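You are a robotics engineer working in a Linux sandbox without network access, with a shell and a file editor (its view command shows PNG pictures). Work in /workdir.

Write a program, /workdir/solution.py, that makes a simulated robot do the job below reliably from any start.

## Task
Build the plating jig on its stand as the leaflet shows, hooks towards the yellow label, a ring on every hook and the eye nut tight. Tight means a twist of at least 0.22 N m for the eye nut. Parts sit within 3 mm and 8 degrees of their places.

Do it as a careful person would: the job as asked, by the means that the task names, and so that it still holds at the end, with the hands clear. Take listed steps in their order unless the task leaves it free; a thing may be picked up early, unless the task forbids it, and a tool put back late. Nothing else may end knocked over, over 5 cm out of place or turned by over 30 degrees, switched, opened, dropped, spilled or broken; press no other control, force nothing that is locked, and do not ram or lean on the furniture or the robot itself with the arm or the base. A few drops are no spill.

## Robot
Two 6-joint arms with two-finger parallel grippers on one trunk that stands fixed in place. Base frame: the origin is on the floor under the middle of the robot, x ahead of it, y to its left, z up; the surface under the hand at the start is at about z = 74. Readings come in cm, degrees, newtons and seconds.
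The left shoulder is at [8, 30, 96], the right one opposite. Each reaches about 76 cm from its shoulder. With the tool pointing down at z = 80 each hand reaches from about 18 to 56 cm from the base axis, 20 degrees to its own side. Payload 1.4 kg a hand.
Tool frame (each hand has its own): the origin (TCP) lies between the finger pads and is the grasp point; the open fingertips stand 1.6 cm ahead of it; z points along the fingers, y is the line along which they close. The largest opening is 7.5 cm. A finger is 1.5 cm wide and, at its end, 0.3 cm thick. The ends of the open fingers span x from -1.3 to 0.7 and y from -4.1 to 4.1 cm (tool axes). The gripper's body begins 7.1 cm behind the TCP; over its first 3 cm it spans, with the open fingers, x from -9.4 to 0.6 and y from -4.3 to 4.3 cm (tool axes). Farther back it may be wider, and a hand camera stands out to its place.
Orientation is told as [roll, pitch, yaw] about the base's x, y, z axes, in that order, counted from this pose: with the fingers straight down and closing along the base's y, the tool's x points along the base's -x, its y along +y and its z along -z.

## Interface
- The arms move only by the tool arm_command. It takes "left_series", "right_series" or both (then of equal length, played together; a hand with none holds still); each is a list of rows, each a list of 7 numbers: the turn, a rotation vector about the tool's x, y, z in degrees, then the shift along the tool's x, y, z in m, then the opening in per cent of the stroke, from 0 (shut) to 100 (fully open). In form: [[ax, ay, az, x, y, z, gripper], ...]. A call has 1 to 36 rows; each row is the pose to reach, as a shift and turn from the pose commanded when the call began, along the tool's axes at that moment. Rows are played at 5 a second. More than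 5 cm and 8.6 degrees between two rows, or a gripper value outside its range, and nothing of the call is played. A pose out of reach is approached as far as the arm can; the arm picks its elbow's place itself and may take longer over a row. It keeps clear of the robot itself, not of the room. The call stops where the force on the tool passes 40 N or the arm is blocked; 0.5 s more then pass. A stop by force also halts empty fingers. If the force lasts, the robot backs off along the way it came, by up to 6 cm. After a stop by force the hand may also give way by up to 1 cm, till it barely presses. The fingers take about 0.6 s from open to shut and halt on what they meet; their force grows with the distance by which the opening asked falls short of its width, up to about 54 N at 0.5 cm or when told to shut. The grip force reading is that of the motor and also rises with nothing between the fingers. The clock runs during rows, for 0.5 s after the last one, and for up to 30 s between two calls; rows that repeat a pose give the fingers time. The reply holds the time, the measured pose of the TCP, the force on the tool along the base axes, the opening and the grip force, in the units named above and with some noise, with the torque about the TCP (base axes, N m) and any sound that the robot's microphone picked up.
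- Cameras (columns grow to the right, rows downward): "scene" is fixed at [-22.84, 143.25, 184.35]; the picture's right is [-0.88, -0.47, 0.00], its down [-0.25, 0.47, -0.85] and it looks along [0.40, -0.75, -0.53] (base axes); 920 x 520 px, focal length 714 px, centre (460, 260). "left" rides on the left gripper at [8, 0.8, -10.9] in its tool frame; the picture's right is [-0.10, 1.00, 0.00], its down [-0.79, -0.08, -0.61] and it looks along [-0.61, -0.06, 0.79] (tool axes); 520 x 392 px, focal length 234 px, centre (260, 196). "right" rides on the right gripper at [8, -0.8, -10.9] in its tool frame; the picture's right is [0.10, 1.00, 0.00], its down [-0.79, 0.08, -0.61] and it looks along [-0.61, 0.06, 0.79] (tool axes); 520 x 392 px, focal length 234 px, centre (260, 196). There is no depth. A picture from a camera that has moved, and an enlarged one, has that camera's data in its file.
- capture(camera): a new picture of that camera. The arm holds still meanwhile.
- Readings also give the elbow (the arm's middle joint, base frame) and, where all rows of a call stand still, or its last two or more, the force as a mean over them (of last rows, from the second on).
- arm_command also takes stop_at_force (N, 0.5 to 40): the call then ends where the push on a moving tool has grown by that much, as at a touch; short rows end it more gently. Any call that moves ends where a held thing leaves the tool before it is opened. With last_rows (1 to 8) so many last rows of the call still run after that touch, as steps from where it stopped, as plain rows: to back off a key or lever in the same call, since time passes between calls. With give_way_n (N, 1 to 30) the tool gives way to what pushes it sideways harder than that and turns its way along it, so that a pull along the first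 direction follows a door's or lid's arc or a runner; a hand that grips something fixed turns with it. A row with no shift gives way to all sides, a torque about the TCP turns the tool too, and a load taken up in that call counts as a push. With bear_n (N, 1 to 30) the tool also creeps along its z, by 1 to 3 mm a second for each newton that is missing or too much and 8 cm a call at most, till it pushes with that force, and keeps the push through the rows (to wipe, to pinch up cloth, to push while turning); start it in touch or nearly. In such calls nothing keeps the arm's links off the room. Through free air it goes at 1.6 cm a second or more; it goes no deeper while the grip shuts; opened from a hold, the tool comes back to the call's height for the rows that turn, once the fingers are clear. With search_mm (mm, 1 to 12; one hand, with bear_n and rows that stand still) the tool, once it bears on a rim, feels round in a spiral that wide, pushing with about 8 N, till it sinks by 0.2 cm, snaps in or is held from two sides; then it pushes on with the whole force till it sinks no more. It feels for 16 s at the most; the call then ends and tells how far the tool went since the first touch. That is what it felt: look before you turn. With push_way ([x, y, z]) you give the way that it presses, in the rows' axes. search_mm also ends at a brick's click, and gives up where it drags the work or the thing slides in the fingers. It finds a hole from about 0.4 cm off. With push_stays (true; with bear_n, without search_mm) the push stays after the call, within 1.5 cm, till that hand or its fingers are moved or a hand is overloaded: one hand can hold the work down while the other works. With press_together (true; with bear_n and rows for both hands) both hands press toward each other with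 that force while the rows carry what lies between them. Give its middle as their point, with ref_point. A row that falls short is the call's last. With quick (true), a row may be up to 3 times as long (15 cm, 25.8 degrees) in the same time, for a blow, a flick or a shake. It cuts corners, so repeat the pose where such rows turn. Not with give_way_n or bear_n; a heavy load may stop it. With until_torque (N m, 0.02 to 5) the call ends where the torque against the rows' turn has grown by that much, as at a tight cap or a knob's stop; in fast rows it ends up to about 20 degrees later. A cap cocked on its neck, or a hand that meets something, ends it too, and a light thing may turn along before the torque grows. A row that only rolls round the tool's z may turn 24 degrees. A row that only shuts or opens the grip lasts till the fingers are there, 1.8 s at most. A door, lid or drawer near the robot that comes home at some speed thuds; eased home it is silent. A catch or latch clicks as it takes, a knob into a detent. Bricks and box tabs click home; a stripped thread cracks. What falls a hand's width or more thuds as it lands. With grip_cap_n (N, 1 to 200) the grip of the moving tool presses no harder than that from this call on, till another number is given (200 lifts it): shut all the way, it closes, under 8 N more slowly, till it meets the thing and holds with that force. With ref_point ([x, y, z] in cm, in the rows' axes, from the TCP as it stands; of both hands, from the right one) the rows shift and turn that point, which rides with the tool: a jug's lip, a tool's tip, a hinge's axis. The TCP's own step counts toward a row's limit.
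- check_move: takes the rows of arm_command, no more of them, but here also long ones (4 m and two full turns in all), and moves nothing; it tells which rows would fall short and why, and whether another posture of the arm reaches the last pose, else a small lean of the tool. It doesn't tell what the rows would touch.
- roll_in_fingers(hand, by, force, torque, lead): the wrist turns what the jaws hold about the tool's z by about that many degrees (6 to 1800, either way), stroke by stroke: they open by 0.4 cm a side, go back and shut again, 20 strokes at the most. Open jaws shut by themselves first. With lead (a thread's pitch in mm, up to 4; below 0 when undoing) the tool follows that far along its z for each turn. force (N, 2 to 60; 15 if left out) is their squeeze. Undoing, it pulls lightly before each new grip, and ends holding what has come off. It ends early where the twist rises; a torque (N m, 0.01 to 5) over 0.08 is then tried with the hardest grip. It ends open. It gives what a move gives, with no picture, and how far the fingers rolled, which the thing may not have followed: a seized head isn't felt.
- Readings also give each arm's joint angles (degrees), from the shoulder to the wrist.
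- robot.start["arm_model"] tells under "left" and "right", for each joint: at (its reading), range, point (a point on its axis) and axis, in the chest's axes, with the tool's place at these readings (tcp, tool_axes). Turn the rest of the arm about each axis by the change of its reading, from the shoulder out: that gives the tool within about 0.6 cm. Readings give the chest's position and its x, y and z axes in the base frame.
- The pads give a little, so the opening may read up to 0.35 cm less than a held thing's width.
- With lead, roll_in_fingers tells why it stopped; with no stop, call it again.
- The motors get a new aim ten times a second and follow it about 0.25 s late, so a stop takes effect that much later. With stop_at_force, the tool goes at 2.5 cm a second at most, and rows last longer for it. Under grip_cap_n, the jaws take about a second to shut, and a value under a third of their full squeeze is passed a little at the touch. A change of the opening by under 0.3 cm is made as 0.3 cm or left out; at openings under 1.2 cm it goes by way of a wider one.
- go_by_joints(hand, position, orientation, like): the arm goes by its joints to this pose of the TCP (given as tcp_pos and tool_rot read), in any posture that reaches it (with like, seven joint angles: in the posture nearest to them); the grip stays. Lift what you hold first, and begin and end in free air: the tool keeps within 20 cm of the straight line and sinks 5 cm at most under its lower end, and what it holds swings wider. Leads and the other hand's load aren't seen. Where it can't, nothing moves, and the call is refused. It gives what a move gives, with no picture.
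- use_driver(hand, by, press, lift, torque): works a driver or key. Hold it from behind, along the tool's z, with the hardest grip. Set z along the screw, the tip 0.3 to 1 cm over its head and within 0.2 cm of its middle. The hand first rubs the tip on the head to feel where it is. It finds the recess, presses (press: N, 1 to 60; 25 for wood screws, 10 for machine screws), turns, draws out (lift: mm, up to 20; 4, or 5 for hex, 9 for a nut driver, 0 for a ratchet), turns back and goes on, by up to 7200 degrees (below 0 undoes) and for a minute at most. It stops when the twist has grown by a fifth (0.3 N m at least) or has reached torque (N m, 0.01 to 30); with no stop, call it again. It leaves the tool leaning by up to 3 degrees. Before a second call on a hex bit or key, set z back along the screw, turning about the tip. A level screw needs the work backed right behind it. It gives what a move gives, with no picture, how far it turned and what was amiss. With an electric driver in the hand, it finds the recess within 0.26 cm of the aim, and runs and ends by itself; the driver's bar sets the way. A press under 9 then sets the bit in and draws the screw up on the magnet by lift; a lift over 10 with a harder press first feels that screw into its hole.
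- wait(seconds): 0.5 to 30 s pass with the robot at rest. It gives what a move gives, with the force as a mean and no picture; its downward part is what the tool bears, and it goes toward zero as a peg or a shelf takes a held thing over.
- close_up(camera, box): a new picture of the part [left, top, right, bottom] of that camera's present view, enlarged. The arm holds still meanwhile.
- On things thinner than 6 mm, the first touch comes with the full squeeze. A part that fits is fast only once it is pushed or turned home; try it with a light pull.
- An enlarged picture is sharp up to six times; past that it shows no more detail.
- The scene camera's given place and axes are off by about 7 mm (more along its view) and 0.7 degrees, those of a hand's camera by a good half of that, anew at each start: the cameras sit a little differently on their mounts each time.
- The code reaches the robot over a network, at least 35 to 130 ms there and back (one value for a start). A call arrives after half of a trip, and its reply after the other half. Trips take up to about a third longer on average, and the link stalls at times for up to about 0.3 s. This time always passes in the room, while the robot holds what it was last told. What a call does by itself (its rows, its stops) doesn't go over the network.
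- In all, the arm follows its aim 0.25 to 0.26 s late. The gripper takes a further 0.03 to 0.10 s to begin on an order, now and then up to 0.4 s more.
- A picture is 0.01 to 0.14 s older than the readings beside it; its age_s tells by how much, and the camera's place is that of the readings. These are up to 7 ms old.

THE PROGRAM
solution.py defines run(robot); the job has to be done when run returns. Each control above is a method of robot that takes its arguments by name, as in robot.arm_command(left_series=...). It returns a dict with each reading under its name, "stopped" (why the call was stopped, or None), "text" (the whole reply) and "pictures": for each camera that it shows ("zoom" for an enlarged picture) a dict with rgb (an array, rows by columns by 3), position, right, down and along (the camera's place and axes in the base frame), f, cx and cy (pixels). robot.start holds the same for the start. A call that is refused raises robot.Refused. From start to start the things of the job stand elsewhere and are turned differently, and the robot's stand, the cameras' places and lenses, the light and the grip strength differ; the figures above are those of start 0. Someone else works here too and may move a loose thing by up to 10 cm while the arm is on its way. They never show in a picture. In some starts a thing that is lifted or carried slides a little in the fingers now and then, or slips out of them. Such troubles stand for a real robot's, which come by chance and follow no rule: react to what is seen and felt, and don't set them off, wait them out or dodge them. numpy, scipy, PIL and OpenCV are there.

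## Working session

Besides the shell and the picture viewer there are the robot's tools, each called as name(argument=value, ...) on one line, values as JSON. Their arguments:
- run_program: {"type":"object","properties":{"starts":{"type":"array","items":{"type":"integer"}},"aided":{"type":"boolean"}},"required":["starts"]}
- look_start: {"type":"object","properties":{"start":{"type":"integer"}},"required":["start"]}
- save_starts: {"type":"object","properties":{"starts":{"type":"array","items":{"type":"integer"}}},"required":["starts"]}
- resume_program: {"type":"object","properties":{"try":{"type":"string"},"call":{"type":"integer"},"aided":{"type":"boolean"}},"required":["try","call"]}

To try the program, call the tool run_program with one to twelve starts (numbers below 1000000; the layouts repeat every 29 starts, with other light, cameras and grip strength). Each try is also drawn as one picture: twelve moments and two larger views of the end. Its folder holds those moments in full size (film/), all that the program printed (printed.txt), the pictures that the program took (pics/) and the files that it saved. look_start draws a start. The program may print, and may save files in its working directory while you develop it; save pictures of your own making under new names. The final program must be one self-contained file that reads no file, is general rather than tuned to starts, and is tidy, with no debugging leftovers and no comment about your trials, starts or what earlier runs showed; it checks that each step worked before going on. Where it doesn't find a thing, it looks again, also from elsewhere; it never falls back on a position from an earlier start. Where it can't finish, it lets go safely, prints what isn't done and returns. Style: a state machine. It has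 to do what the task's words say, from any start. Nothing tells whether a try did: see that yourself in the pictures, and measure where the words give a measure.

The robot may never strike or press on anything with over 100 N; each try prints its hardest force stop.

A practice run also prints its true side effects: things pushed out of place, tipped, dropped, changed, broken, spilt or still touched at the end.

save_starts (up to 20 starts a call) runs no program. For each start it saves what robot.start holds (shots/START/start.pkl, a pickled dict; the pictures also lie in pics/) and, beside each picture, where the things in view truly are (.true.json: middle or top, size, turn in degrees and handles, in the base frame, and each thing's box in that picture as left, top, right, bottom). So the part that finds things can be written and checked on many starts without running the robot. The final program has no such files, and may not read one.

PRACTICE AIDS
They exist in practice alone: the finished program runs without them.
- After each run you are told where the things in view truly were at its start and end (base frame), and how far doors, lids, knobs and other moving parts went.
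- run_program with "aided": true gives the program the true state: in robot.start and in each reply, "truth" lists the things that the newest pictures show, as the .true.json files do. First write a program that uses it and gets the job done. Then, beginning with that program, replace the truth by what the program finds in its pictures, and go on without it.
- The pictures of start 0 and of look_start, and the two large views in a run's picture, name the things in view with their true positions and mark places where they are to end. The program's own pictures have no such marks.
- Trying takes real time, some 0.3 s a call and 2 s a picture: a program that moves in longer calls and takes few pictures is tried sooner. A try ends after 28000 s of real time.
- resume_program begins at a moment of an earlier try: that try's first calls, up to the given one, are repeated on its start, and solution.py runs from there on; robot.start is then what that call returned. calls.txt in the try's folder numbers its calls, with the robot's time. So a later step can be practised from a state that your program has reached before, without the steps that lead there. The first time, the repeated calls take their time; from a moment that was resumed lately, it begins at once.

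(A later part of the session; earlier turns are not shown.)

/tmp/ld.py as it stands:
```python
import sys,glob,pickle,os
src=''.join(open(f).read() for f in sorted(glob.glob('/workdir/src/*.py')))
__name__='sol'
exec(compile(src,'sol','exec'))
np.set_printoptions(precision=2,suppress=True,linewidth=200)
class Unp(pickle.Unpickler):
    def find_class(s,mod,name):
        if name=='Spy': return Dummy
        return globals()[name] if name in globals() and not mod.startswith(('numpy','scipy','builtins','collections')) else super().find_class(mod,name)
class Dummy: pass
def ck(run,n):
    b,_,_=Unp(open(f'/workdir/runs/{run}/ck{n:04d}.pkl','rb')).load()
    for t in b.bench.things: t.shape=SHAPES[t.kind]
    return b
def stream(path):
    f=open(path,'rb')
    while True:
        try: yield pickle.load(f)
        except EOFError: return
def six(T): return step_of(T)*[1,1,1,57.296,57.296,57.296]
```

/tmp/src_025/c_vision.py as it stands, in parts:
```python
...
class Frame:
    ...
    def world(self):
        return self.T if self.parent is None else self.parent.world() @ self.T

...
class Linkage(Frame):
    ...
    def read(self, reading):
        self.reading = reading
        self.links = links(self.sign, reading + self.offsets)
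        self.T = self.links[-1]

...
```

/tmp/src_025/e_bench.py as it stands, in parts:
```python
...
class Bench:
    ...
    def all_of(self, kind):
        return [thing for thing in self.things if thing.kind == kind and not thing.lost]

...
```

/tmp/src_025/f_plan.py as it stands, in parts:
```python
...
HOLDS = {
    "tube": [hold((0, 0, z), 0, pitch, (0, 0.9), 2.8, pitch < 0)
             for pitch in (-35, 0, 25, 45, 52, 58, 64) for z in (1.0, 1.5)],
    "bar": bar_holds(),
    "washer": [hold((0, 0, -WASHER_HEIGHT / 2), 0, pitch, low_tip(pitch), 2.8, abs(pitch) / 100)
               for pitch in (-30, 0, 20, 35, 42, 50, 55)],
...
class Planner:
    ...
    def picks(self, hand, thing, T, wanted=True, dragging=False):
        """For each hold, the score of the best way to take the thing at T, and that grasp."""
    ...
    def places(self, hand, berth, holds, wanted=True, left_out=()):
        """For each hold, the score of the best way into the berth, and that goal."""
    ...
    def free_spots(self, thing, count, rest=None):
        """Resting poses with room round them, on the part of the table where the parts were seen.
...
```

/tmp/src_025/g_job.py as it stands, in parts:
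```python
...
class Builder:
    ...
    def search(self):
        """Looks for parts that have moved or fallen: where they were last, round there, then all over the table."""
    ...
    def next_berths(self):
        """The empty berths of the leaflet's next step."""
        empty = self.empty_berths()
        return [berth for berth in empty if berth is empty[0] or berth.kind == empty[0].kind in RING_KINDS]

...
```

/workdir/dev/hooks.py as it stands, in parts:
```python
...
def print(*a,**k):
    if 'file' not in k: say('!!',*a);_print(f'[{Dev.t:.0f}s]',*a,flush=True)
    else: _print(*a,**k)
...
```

View /workdir/v/b.png

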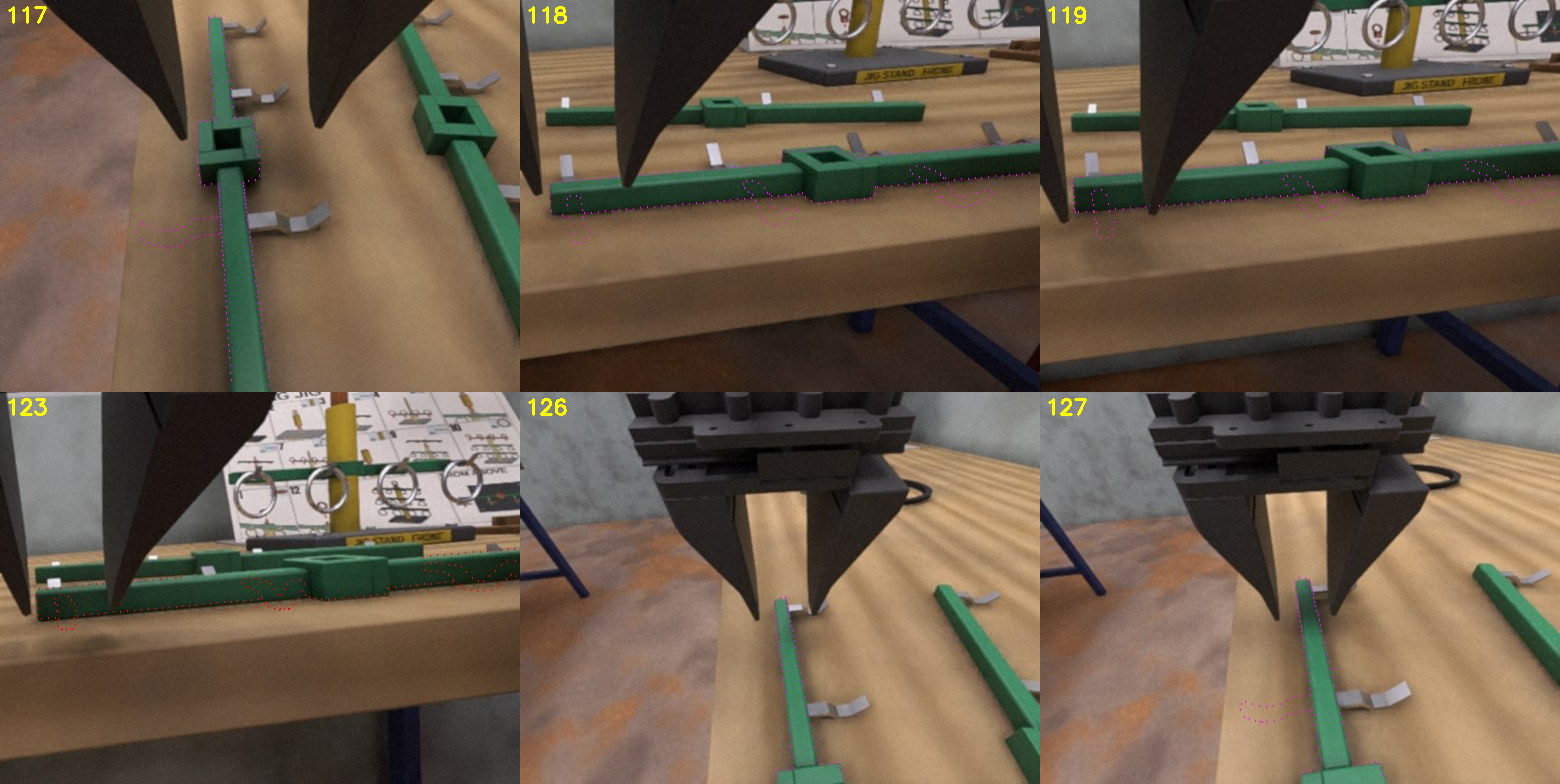

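View /workdir/v/a.png

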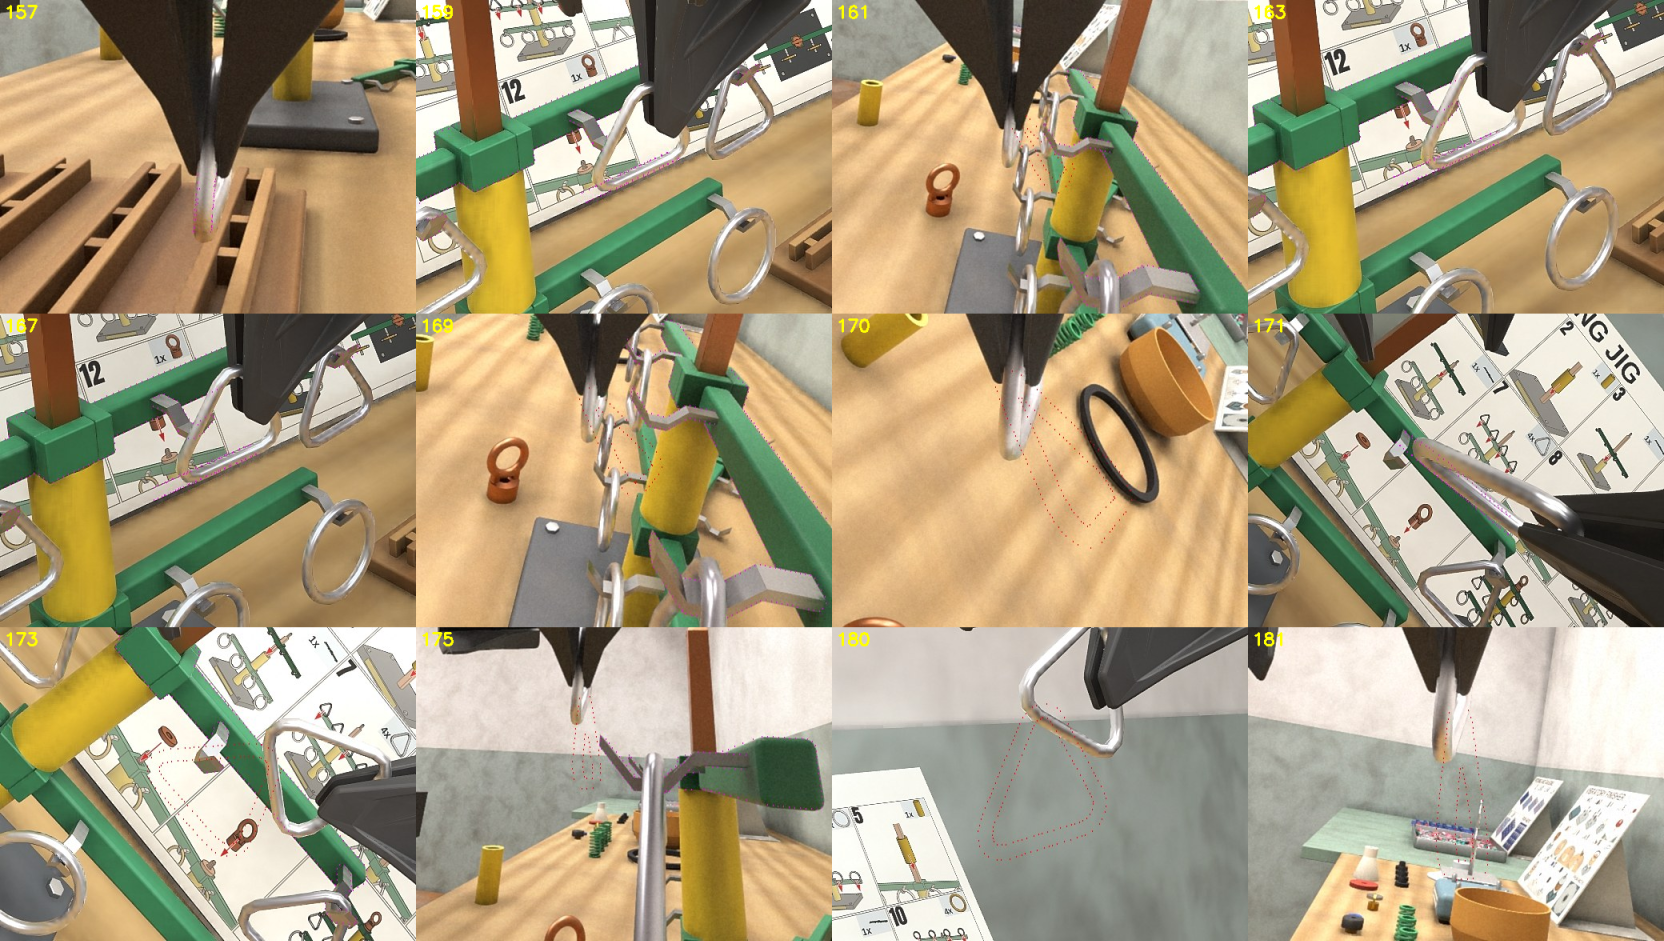

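```bash
cd /workdir; cat src/b_shapes.py | sed -n 95,218p; ls runs/027_start155/ck06* runs/027_start155/ck07*; ls runs/027_start154/ck05*; cat > /tmp/a.py <<'E'
exec(open('/tmp/ld.py').read())
for n in (695,709,719):
    b=ck('027_start155',n);p=b.planner;be=b.bench
    nut=be.all_of('nut')[0];berth=b.next_berths()[0]
    print(n,six(nut.world()),nut.tries,'leaflet',six(be.all_of('leaflet')[0].world()))
    for h in be.hands:
        print(h.side,'picks',p.picks(h,nut,nut.world())[0]);print('   places',p.places(h,berth,HOLDS['nut'],left_out=[nut])[0])
    sp=p.free_spots(nut,150);print(len(sp),sp[:12,:2,3].T, sp[:,:2,3].min(0),sp[:,:2,3].max(0))
E
python /tmp/a.py
```

```text
        facing = self.faces[..., :3] @ eye + self.faces[..., 3] > grazing[:, None] * (self.faces[..., 2] > 0.9)
        top_of_wood = (self.faces[..., 2] > 0.9).any(1) & facing.any(1)
        on_rim = np.where(self.paints[self.owner] == "wood", top_of_wood, facing[:, 0] != facing[:, 1])
        ends, outward, owner = self.ends[on_rim], self.faces[on_rim, :, :3].sum(1), self.owner[on_rim]
        if self.wire:
            line = np.stack([self.wire[0], np.roll(self.wire[0], 1, 0)], 1)
            across = unit(np.cross(line[:, 1] - line[:, 0], line[:, 0] - eye))
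            for side in (across, -across):
                ends = np.vstack([ends, line + self.wire[1] * side[:, None]])
                outward, owner = np.vstack([outward, side]), np.r_[owner, [len(self.first)] * len(line)]
        return ends, outward, owner


PLATE_TOP, POST_TOP, STUD_FOOT, STUD_TOP = 1.6, 24.0, 24.4, 26.2
TUBE_LENGTH, HUB_HEIGHT, WASHER_HEIGHT, EYE_CENTRE = 6.0, 1.6, 0.5, 3.55
HOOK_PLACES = (-12.0, -4.0, 4.0, 12.0)
HOOK_PROFILE = ((-0.5, 1.04), (-1.59, 1.04), (-2.18, 0.42), (-2.88, 0.42), (-3.68, 1.28))
DIP_X, DIP_Z = -2.53, 0.42
SLOT_PITCH, ROW_PITCH, RACK_FLOOR, RACK_TOP = 4.2, 7.8, 0.94, 2.1


def bar_pieces():
    section = [(x * a, 0.74 + z * b) for x, z in ((0.52, 0.54), (0.45, 0.61)) for a in (1, -1) for b in (1, -1)]
    hub = [block((-half, half), (-half, half), zs) for half, zs in ((1.38, (0.09, 1.53)), (1.2, (0, HUB_HEIGHT)))]
    pieces = [(np.vstack(hub), "green")]
    pieces += [(np.array([(x, sign * y, z) for x, z in section for y in (1.4, 13.0)]), "green") for sign in (1, -1)]
    for place in HOOK_PLACES:
        for stretch in zip(HOOK_PROFILE, HOOK_PROFILE[1:]):
            corners = [(x, place + y, z - down) for x, z in stretch for y in (-0.28, 0.28) for down in (0, 0.27)]
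            pieces.append((np.array(corners), "mirror"))
    return pieces


def rack_pieces():
    pieces = [(block((-8.47, 8.47), (-11.97, 11.97), (0, RACK_FLOOR)), "wood")]
    for slot in (np.arange(4) - 1.5) * SLOT_PITCH:
        pieces += [(block((slot + side * 0.32, slot + side * 0.84), (-11.2, 11.2), (RACK_FLOOR, RACK_TOP)), "wood")
                   for side in (1, -1)]
    return pieces


@lru_cache(maxsize=None)
def hand_shape(opening):
    """Fingers and gripper body in the tool's frame."""
    pieces = [(block((-9.4, 0.6), (-4.5, 4.5), (-9.0, -7.1)), "gripper"),
              (drum(3.0, -19.0, -9.0, 8) - [HAND_OFFSET, 0, 0], "gripper")]
    stations = ((1.6, -0.55, 0.0, 0.22), (-1.5, -3.3, 0.0, 0.72), (-5.7, -7.0, 0.35, 2.7))
    for sign in (1, -1):
        for pair, paint in ((stations[:2], "finger"), (stations[1:], "gripper")):
            pieces.append((np.array([(x, sign * (opening / 2 + y), z) for z, back, inner, outer in pair
                                     for x in (back, 0.62) for y in (inner, outer)]), paint))
        pieces.append((block((-9.4, 0.62), sign * (opening / 2 + np.array([0.35, 2.7])), (-7.1, -5.7)), "gripper"))
    return Shape(pieces, slim=0.6)


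SHAPES = {
    "stand": Shape([(block((-6, 6), (-8.5, 8.5), (0, PLATE_TOP)), "grey"),
                    (np.vstack([block((-0.6, 0.6), (-0.6, 0.6), (PLATE_TOP, POST_TOP)),
                                block((-0.4, 0.4), (-0.4, 0.4), (STUD_FOOT,))]), "copper"),
                    (np.vstack([drum(0.36, STUD_FOOT, STUD_TOP - 0.2, 16), circle(0.31, 16, STUD_TOP)]), "copper")],
                   slim=0.6),
    "rack": Shape(rack_pieces(), slim=0.2, rough=0.04),
    "leaflet": Shape([(carry(turn("y", 30), block((0, 0.2), (-21, 21), (0, 30.7))), "paper")], slim=3.0, rough=0.3),
    "tube": Shape([(drum(1.4, -TUBE_LENGTH / 2, TUBE_LENGTH / 2), "yellow")], slim=1.0),
    "bar": Shape(bar_pieces(), slim=0.5),
    "washer": Shape([(drum(1.4, -WASHER_HEIGHT / 2, WASHER_HEIGHT / 2), "copper")], slim=0.4),
    "nut": Shape([(drum(1.2, 0, 1.4), "copper")]
                 + [(block((-0.25, 0.25), (0.58 * sign, 1.12 * sign), (1.4, 2.4)), "copper") for sign in (1, -1)],
                 wire=(upright_circle(1.35, EYE_CENTRE), 0.35, "copper"), slim=0.35),
    "large ring": Shape(wire=(upright_circle(2.16), 0.245, "steel"), slim=0.2, rough=0.03),
    "triangle ring": Shape(wire=(rounded_triangle(3.0, 0.65), 0.205, "steel"), slim=0.2, rough=0.03),
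    "small ring": Shape(wire=(upright_circle(1.5), 0.2, "brass"), slim=0.2, rough=0.03),
}
STACK_KINDS = ("tube", "bar", "washer", "nut")
RING_KINDS = ("large ring", "triangle ring", "small ring")
RING_SLOTS = [(kind, shift((slot - 1.5) * SLOT_PITCH, (1 - row) * ROW_PITCH, RACK_FLOOR - SHAPES[kind].corners[0, 2]))
              for row, kind in enumerate(RING_KINDS) for slot in range(4)]
LINK_SHAPES = {1: Shape([(block((-3, 3), (-3.3, 3.3), (-3, UPPER_ARM + 3)), "robot")]),
               2: Shape([(block((-3, FOREARM + 3), (-3.3, 3.3), (0, FOREARM_RISE + 3)), "robot")]),
               3: Shape([(block((-3, 7), (-3.3, 3.3), (-WRIST - 3, 3)), "robot")])}
POST = Shape(SHAPES["stand"].pieces[1:])
JIG = Shape([(block((-6, 2.5), (-14.5, 14.5), (0, 25.5)), "unknown")])
CAMERA = Shape([(block((7, 10.5), (-2.5, 2.5), (-13.6, -10.2)), "robot"),
                (block((0, 7), (-1, 1), (-13, -11)), "robot")])
TRUNK = Shape([(block((-20, 12), (-47, 47), (-22, -9)), "robot"), (block((-20, 10), (-47, 47), (-9, -4)), "robot"),
               (block((-20, -4), (-6, 6), (-4, 70)), "robot")])
FOG = Shape([(block((0, 60), (-70, 70), (0, 27)), "unknown")])
MIST = Shape([(block((18, 100), (-70, 110), (0, 7)), "unknown")])


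@lru_cache(maxsize=None)
def hand_balls(sign):
    """Balls that fill the shut hand, in the tool's frame: centre, radius, extra room wanted, and way of opening."""
    rows = ((1.45, (-0.45, 0.45), 0.12, 0.17, 0), (0.7, (-1.1, -0.35, 0.38), 0.18, 0.22, 0),
            (-0.3, (-1.9, -0.8, 0.3), 0.27, 0.3, 0), (-1.5, (-2.9, -1.3, 0.25), 0.37, 0.4, 0.1),
            (-3.0, (-4.0, -2.0, -0.1), 0.8, 0.7, 0.1), (-4.7, (-5.2, -2.8, -0.4), 1.25, 1.0, 0.2),
            (-6.4, (-8.2, -5.4, -2.8, -0.5), 1.5, 1.2, 0.2))
    balls = [(x, side * y, z, radius, room, side) for z, xs, y, radius, room in rows for x in xs for side in (1, -1)]
    balls += [(x, y, -8.05, 1.1, 0.2, 0) for x in (-8.5, -5.8, -3.0, -0.4) for y in (-3.5, -1.75, 0, 1.75, 3.5)]
    balls += [(-HAND_OFFSET, 0, -11.5, 3.3, 0.5, 0), (-HAND_OFFSET, 0, -HAND, 3.8, 0.8, 0), (2, 0, -12, 0.9, 0.3, 0),
              (5, 0, -12, 0.9, 0.3, 0), (8.8, 0.8 * sign, -11.9, 1.7, 0.2, 0)]
    return np.array(balls)


ARM_BALLS = {1: np.array([(0, 0, z, 4.2, 1.0) for z in (14, 20, UPPER_ARM)]),
             2: np.array([(x, 0, FOREARM_RISE, 3.8, 1.0) for x in (4, 9, 14, 19, FOREARM)]),
             3: np.array([(4, 0, -WRIST, 3.3, 1.0)])}


@lru_cache(maxsize=None)
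def load_balls(kind):
    """Balls that fill a carried thing, in its own frame."""
    if kind == "bar":
        balls = [(0, y, 0.75, 0.7) for y in np.linspace(-12.4, 12.4, 19)] + [(0, 0, 0.8, 0.8)]
        balls += [(x, y, 0.7, 0.65) for y in HOOK_PLACES for x in (-1.8, -3.1)]
    elif kind == "tube":
        balls = [(0, 0, z, 1.4) for z in (-1.6, 0, 1.6)]
    elif kind == "nut":
        balls = [(0, 0, 1.2, 1.2), (0, 0, EYE_CENTRE, 1.7)]
    elif kind == "washer":
        balls = [(*point, 0.25) for point in circle(1.15, 8)]
    else:
        balls = [(*point, SHAPES[kind].wire[1]) for point in SHAPES[kind].wire[0][::3]]
    return np.c_[balls, np.zeros((len(balls), 2))]
runs/027_start155/ck0616.pkl
runs/027_start155/ck0640.pkl
runs/027_start155/ck0667.pkl
runs/027_start155/ck0669.pkl
runs/027_start155/ck0670.pkl
runs/027_start155/ck0673.pkl
runs/027_start155/ck0675.pkl
runs/027_start155/ck0695.pkl
runs/027_start155/ck0709.pkl
runs/027_start155/ck0719.pkl
runs/027_start155/ck0743.pkl
runs/027_start154/ck0507.pkl
runs/027_start154/ck0509.pkl
runs/027_start154/ck0511.pkl
runs/027_start154/ck0514.pkl
runs/027_start154/ck0516.pkl
runs/027_start154/ck0534.pkl
runs/027_start154/ck0544.pkl
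runs/027_start154/ck0564.pkl
runs/027_start154/ck0584.pkl
695 [ 66.58  -5.55  73.99  -0.02   0.   -63.33] Counter() leaflet [72.66 -8.75 73.66 -0.09  0.38 -0.57]
left picks [-inf -inf -inf -inf -inf -inf -inf -inf -inf -inf -inf -inf -inf -inf -inf -inf -inf -inf -inf -inf -inf -inf -inf -inf -inf -inf]
   places [ -inf  -inf  -inf  -inf  -inf  -inf 16.39 16.76 16.95 16.99 16.06  -inf  -inf  -inf  -inf  -inf 14.61 15.94 16.3  16.42 15.77 15.94 15.99 16.37 16.37 16.37]
right picks [ -inf  -inf  -inf  -inf  -inf  -inf 16.01 16.25  -inf  -inf  -inf  -inf  -inf  -inf  -inf  -inf  -inf  -inf  -inf  -inf  -inf  -inf  -inf  -inf  -inf  -inf]
   places [ -inf  -inf  -inf  -inf  -inf  -inf  -inf  -inf  -inf  -inf  -inf  -inf  -inf  -inf  -inf  -inf  -inf  -inf  -inf  -inf  -inf  -inf 13.02  -inf 14.43 15.65]
150 [[64.82 64.06 64.96 64.1  63.57 62.24 64.98 64.86 63.59 64.35 64.75 62.68]
 [-4.09 -3.73 -5.79 -5.28 -7.78 -6.4  -6.35 -3.37 -5.23 -5.72 -0.69 -5.34]] [ 57.24 -22.1 ] [64.98  8.06]
709 [ 59.58 -11.    74.01   0.01  -0.    -1.4 ] Counter({'moved': 1, 'missed': 0}) leaflet [73.11 -9.04 73.66 -0.09  0.4  -0.46]
left picks [-inf -inf -inf -inf -inf -inf -inf -inf -inf -inf -inf -inf -inf -inf -inf -inf -inf -inf -inf -inf -inf -inf -inf -inf -inf -inf]
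   places [ -inf  -inf  -inf  -inf  -inf  -inf 16.39 16.76 16.95 16.99 16.06  -inf  -inf  -inf  -inf  -inf 14.61 15.93 16.3  16.41 15.77 15.94 15.99 16.37 16.37 16.37]
right picks [ -inf 16.25 16.01  -inf  -inf  -inf 16.09 16.34 16.44 15.81  -inf  -inf  -inf  -inf  -inf 15.02 15.49 15.13  -inf  -inf  -inf  -inf  -inf  -inf  -inf  -inf]
   places [ -inf  -inf  -inf  -inf  -inf  -inf  -inf  -inf  -inf  -inf  -inf  -inf  -inf  -inf  -inf  -inf  -inf  -inf  -inf  -inf  -inf  -inf 12.98  -inf 14.39 15.63]
150 [[ 60.72  60.33  61.11  60.4   61.23  62.01  61.37  61.2   60.32  61.27  61.97  60.9 ]
 [-10.92 -11.63 -10.35  -9.47 -12.72 -11.78 -11.5  -12.83  -7.55  -8.65  -9.96 -13.64]] [ 45.48 -28.16] [64.96  4.06]Traceback (most recent call last):
  File "/tmp/a.py", line 4, in <module>
    nut=be.all_of('nut')[0];berth=b.next_berths()[0]
                                  ~~~~~~~~~~~~~~~^^^
IndexError: list index out of range
```

```bash
cd /workdir; python - <<'E'
import re,glob,numpy as np
for run in sorted(glob.glob('runs/02[2-7]_*')):
    st=''
    for l in open(run+'/log.txt'):
        m=re.search(r'== (\w+)',l)
        if m: st=m.group(1)
        m=re.search(r'\] +(p\d+) (\w) f\d+ (\w+ ring) ok (q\S+) n\d+ (s\d+) \[(.*)\]',l)
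        if m and st in('hang','offer','lift','part_hands','set_down','unhook'):
            v=np.array(m.group(6).split(),float)
            if np.linalg.norm(v[3:])>13: print(run[5:],st,m.group(1),m.group(2),m.group(3),m.group(4),m.group(5),v.round(1))
E
```

```text
022_start131 lift p79 r large ring q0.70 s18 [ -0.2  -0.3   1.6   7.2 -10.8  -5.7]
022_start132 hang p57 r large ring q0.68 s4 [ -0.2  -0.    0.8  12.3 -10.4   2.6]
022_start133 hang p112 l triangle ring q0.69 s7 [  0.7  -0.4  -0.3  -6.5  -8.1 -10.9]
022_start133 hang p113 r triangle ring q0.82 s7 [-0.5 -0.5 -0.7 -7.2  9.2  8.2]
022_start134 offer p127 l triangle ring q0.76 s14 [ 0.1 -0.8 -0.2 19.5 -3.6  6.8]
022_start134 hang p131 r triangle ring q0.68 s3 [ 0.5  1.2 -1.3  3.9 -1.6 17.2]
022_start135 lift p107 r triangle ring q0.89 s5 [ -0.6   1.4  -0.1  -4.6 -18.5  -1.4]
022_start136 lift p213 r small ring q0.90 s17 [  0.3  -0.4   0.6  -7.3 -19.9   2.9]
022_start136 lift p228 r small ring q0.88 s11 [  0.3  -0.4   0.4  -5.  -17.1   3.2]
022_start137 part_hands p209 r small ring q0.82 s8 [  0.3  -0.6  -0.9 -33.4  -0.9  10.8]
022_start138 lift p46 r large ring q0.89 s4 [ -0.   -0.9  -0.7 -15.3  -0.6   3.8]
024_start144 hang p209 r small ring q0.88 s8 [ 0.8  0.   0.2  5.3  0.5 33. ]
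024_start145 lift p210 r small ring q0.71 s19 [  0.6   0.2   0.3   2.  -19.6   3.8]
024_start145 lift p221 r small ring q0.80 s15 [  0.5  -0.1   0.2  -2.5 -14.1   3.6]
024_start148 lift p227 r small ring q0.74 s13 [  0.8   0.4   0.3   3.7 -20.1   5.9]
024_start149 lift p221 l small ring q0.63 s14 [  0.6  -0.1   0.3  -5.4 -15.6   6.4]
024_start149 hang p223 r small ring q0.88 s4 [ 0.   0.  -0.  -9.  -9.4 -3.1]
024_start151 lift p193 l small ring q0.90 s15 [  0.5   0.    0.2  -1.6 -14.9   1.5]
027_start155 hang p191 l triangle ring q0.70 s12 [-0.6  0.2  0.3 12.7  2.5 18.2]
027_start157 lift p141 r triangle ring q0.86 s6 [  0.4  -0.1   0.1  -0.2  -5.2 -12. ]
027_start157 hang p207 l small ring q0.72 s16 [ 0.3  0.1 -0.2  7.8  8.   9.5]
027_start157 hang p208 r small ring q0.94 s5 [-0.3 -0.3  0.3 -8.1 -7.2 -8.2]
027_start158 hang p157 r triangle ring q0.84 s5 [ 0.7  0.5 -0.1 -1.2 -6.3 12. ]
027_start159 unhook p233 l small ring q0.86 s12 [ 0.5  0.  -0.  -1.4 14.1  9.8]
027_start160 offer p158 l triangle ring q0.75 s15 [  0.7  -0.2   0.7 -10.9   0.4   9.7]
027_start160 hang p215 r triangle ring q0.74 s13 [  0.8  -0.2   0.3   3.4 -18.5 -18. ]
027_start162 unhook p184 r triangle ring q0.62 s9 [  0.4   0.2  -1.1 -13.4   6.8  -1.4]
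027_start163 hang p159 l triangle ring q0.83 s18 [  1.2  -0.5  -1.8 -18.4 -46.  -14.6]
027_start163 set_down p188 r triangle ring q0.81 s20 [  0.5   0.1   0.9 -21.   14.3  -8.5]
027_start163 lift p252 l small ring q0.94 s18 [  0.4   0.2   0.1   2.  -14.    1.4]
027_start165 lift p227 r small ring q0.61 s16 [  0.6   0.3   0.3   3.1 -18.4   4.3]
```

```bash
cd /workdir; wc -l src/*; cat mk.sh; cat src/a_head.py
```

```text
   183 src/a_head.py
   218 src/b_shapes.py
   468 src/c_vision.py
   263 src/d_hand.py
   531 src/e_bench.py
   409 src/f_plan.py
   681 src/g_job.py
  2753 total
#!/bin/bash
cd /workdir; cat src/*.py "$@" > solution.py; python -c "import ast;ast.parse(open('solution.py').read())"
"""Builds the plating jig: tubes, hook bars, rings, washer and eye nut, in the leaflet's order.

One Kalman filter holds the arms' calibration, the cameras' mounts and the pose of every thing; it is fed by
fitting the things' outlines to pictures. A sampling planner picks hand, grasp and path for each part, and a
state machine takes each part from "find" to "check". Lengths are in cm, angles in degrees unless noted.
"""
import itertools
import math
from collections import Counter, namedtuple
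from functools import lru_cache

import cv2
import numpy as np
from scipy.optimize import least_squares, linear_sum_assignment
from scipy.spatial import ConvexHull
from scipy.spatial.distance import cdist
from scipy.spatial.transform import Rotation

TABLE = 74.0
SIDES = {"left": 1.0, "right": -1.0}
RANDOM = np.random.default_rng(0)


class Trouble(Exception):
    """A step did not work out; the state machine decides what comes next."""


class Slip(Trouble):
    """A held part has left the fingers."""


# ---------------------------------------------------------------- poses

def unit(v):
    v = np.asarray(v, float)
    return v / (np.linalg.norm(v, axis=-1, keepdims=True) + 1e-12)


def rotation(vector):
    """Rotation matrix of a rotation vector in radians."""
    return cv2.Rodrigues(np.asarray(vector, float))[0]


def rotation_vector(R):
    axis = np.array([R[2, 1] - R[1, 2], R[0, 2] - R[2, 0], R[1, 0] - R[0, 1]]) / 2
    sine, cosine = np.linalg.norm(axis), (np.trace(R) - 1) / 2
    if sine < 1e-6:
        return axis if cosine > 0 else cv2.Rodrigues(np.ascontiguousarray(R))[0].ravel()
    return axis * math.atan2(sine, cosine) / sine


def turn(axis, degrees):
    """Pose (or stack of poses) turned about the x, y or z axis."""
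    a = np.radians(np.asarray(degrees, float))
    T = np.zeros(a.shape + (4, 4))
    k = "xyz".index(axis)
    i, j = (k + 1) % 3, (k + 2) % 3
    T[..., k, k] = T[..., 3, 3] = 1
    T[..., i, i] = T[..., j, j] = np.cos(a)
    T[..., j, i] = np.sin(a)
    T[..., i, j] = -np.sin(a)
    return T


def shift(x=0.0, y=0.0, z=0.0):
    """Pose (or stack of poses) shifted from the origin."""
    p = np.stack(np.broadcast_arrays(x, y, z), -1)
    T = np.tile(np.eye(4), p.shape[:-1] + (1, 1))
    T[..., :3, 3] = p
    return T


def pose(R, p):
    T = np.eye(4)
    T[:3, :3], T[:3, 3] = R, p
    return T


def inverse(T):
    return np.linalg.inv(T)


def carry(T, points):
    """Points of a frame, seen from its parent."""
    return np.asarray(points, float) @ np.swapaxes(T[..., :3, :3], -1, -2) + (
        T[:3, 3] if T.ndim == 2 else T[..., None, :3, 3])


def nudge(step):
    """Pose of a small step: three shifts and a rotation vector in radians."""
    return pose(rotation(step[3:]), step[:3])


def step_of(T):
    return np.r_[T[:3, 3], rotation_vector(T[:3, :3])]


def apart(A, B):
    """Distance and angle between two poses."""
    step = step_of(inverse(A) @ B)
    return np.linalg.norm(step[:3]), math.degrees(np.linalg.norm(step[3:]))


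def spread(*sigmas):
    """Covariance of a pose from standard deviations: (shift, angle) or three shifts and three angles."""
    s = np.repeat(np.array(sigmas, float), 6 // len(sigmas))
    return np.diag(np.r_[s[:3], np.radians(s[3:])] ** 2)


def ramp(x, low, high):
    return np.clip((x - low) / (high - low), 0, 1)


def azimuth_of(v):
    return math.degrees(math.atan2(v[1], v[0]))


def bearing(sight):
    """Azimuth of a line of sight, and how steeply it looks down."""
    return azimuth_of(sight), -math.degrees(math.asin(unit(sight)[2]))


DOWN = turn("y", 180)


def pointing(azimuth, pitch, roll=0.0):
    """Tool orientation: fingers raised by pitch from straight down, towards the azimuth."""
    return turn("z", azimuth) @ turn("y", -np.asarray(pitch)) @ DOWN @ turn("z", roll)


# ---------------------------------------------------------------- the arms' kinematics

LIMITS = np.array([[-148, 173], [-88, 118], [2, 175], [-88, 88], [2, 178], [-118, 118]], float)
USABLE = LIMITS + np.array([[1.5, -1.5], [1.5, -1.5], [25, -1.5], [1.5, -1.5], [8, -8], [1.5, -1.5]])
UPPER_ARM, FOREARM, FOREARM_RISE, WRIST, HAND, HAND_OFFSET, SHOULDER = 26.4, 24.5, 6.0, 7.4, 16.63, 4.4, 2.0
JOINT_AXES = (2, 1, 1, 1, 0, 2)


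def links(sign, q):
    """Frames of the six joints and of the tool, from the arm's base; sign is 1 on the left."""
    q = np.asarray(q, float)
    base = turn("z", -sign * q[..., 0])
    shoulder = base @ shift(SHOULDER) @ turn("y", q[..., 1])
    elbow = shoulder @ shift(z=UPPER_ARM) @ turn("y", q[..., 2] - 90)
    wrist = elbow @ shift(FOREARM, 0, FOREARM_RISE) @ turn("y", q[..., 3] - 90)
    swing = wrist @ shift(z=-WRIST) @ turn("x", sign * (q[..., 4] - 90))
    roll = swing @ turn("z", sign * q[..., 5])
    return base, shoulder, elbow, wrist, swing, roll, roll @ shift(-HAND_OFFSET, 0, -HAND) @ DOWN


def moments(sign, q, weights):
    """Joint torques in N m that hold up some weights: each a link's number, a point on it, and newtons."""
    frames, torques = links(sign, q), np.zeros(np.shape(q))
    for link, point, newtons in weights:
        place = (frames[link] @ [*point, 1])[..., :3]
        for k, T in enumerate(frames[:min(link + 1, 6)]):
            torques[..., k] += np.cross(T[..., :3, JOINT_AXES[k]], place - T[..., :3, 3])[..., 2] * newtons / 100
    return torques * [-sign, 1, 1, 1, sign, sign]


def joints_for(sign, T):
    """Joint angles for tool poses in the arm's base, and how many degrees each has to spare."""
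    R = T[..., :3, :3]
    V = T[..., :3, 3] - R @ [HAND_OFFSET, 0, HAND]
    azimuth = np.degrees(np.arctan2(V[..., 1], V[..., 0]))
    level = turn("z", -azimuth)[..., :3, :3] @ R
    pitch = np.arctan2(-level[..., 0, 2], -level[..., 2, 2])
    swing = np.degrees(np.arcsin(np.clip(level[..., 1, 2], -1, 1)))
    out = np.hypot(V[..., 0], V[..., 1]) - SHOULDER + WRIST * np.sin(pitch)
    up = V[..., 2] + WRIST * np.cos(pitch)
    fore = math.hypot(FOREARM, FOREARM_RISE)
    cosine = (out ** 2 + up ** 2 - UPPER_ARM ** 2 - fore ** 2) / (2 * UPPER_ARM * fore)
    bend = np.arccos(np.clip(cosine, -1, 1))
    shoulder = np.degrees(np.arctan2(out, up) - np.arctan2(fore * np.sin(bend), UPPER_ARM + fore * np.cos(bend)))
    elbow = np.degrees(bend + math.atan2(FOREARM_RISE, FOREARM))
    wrist = (np.degrees(pitch) - shoulder - elbow) % 360 - 180
    rest = (turn("x", -swing) @ turn("y", -np.degrees(pitch)))[..., :3, :3] @ level @ DOWN[:3, :3]
    roll = np.degrees(np.arctan2(rest[..., 1, 0], rest[..., 0, 0]))
    q = np.stack([-sign * azimuth, shoulder, elbow, wrist, 90 + sign * swing, sign * roll], -1)
    spare = np.minimum(q - LIMITS[:, 0], LIMITS[:, 1] - q)
    spare[..., 2] = np.minimum(spare[..., 2], (np.degrees(bend) - 14) / 2 - 100 * np.maximum(cosine - 1, 0))
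    spare[..., 4] -= 8
    return q, spare
```

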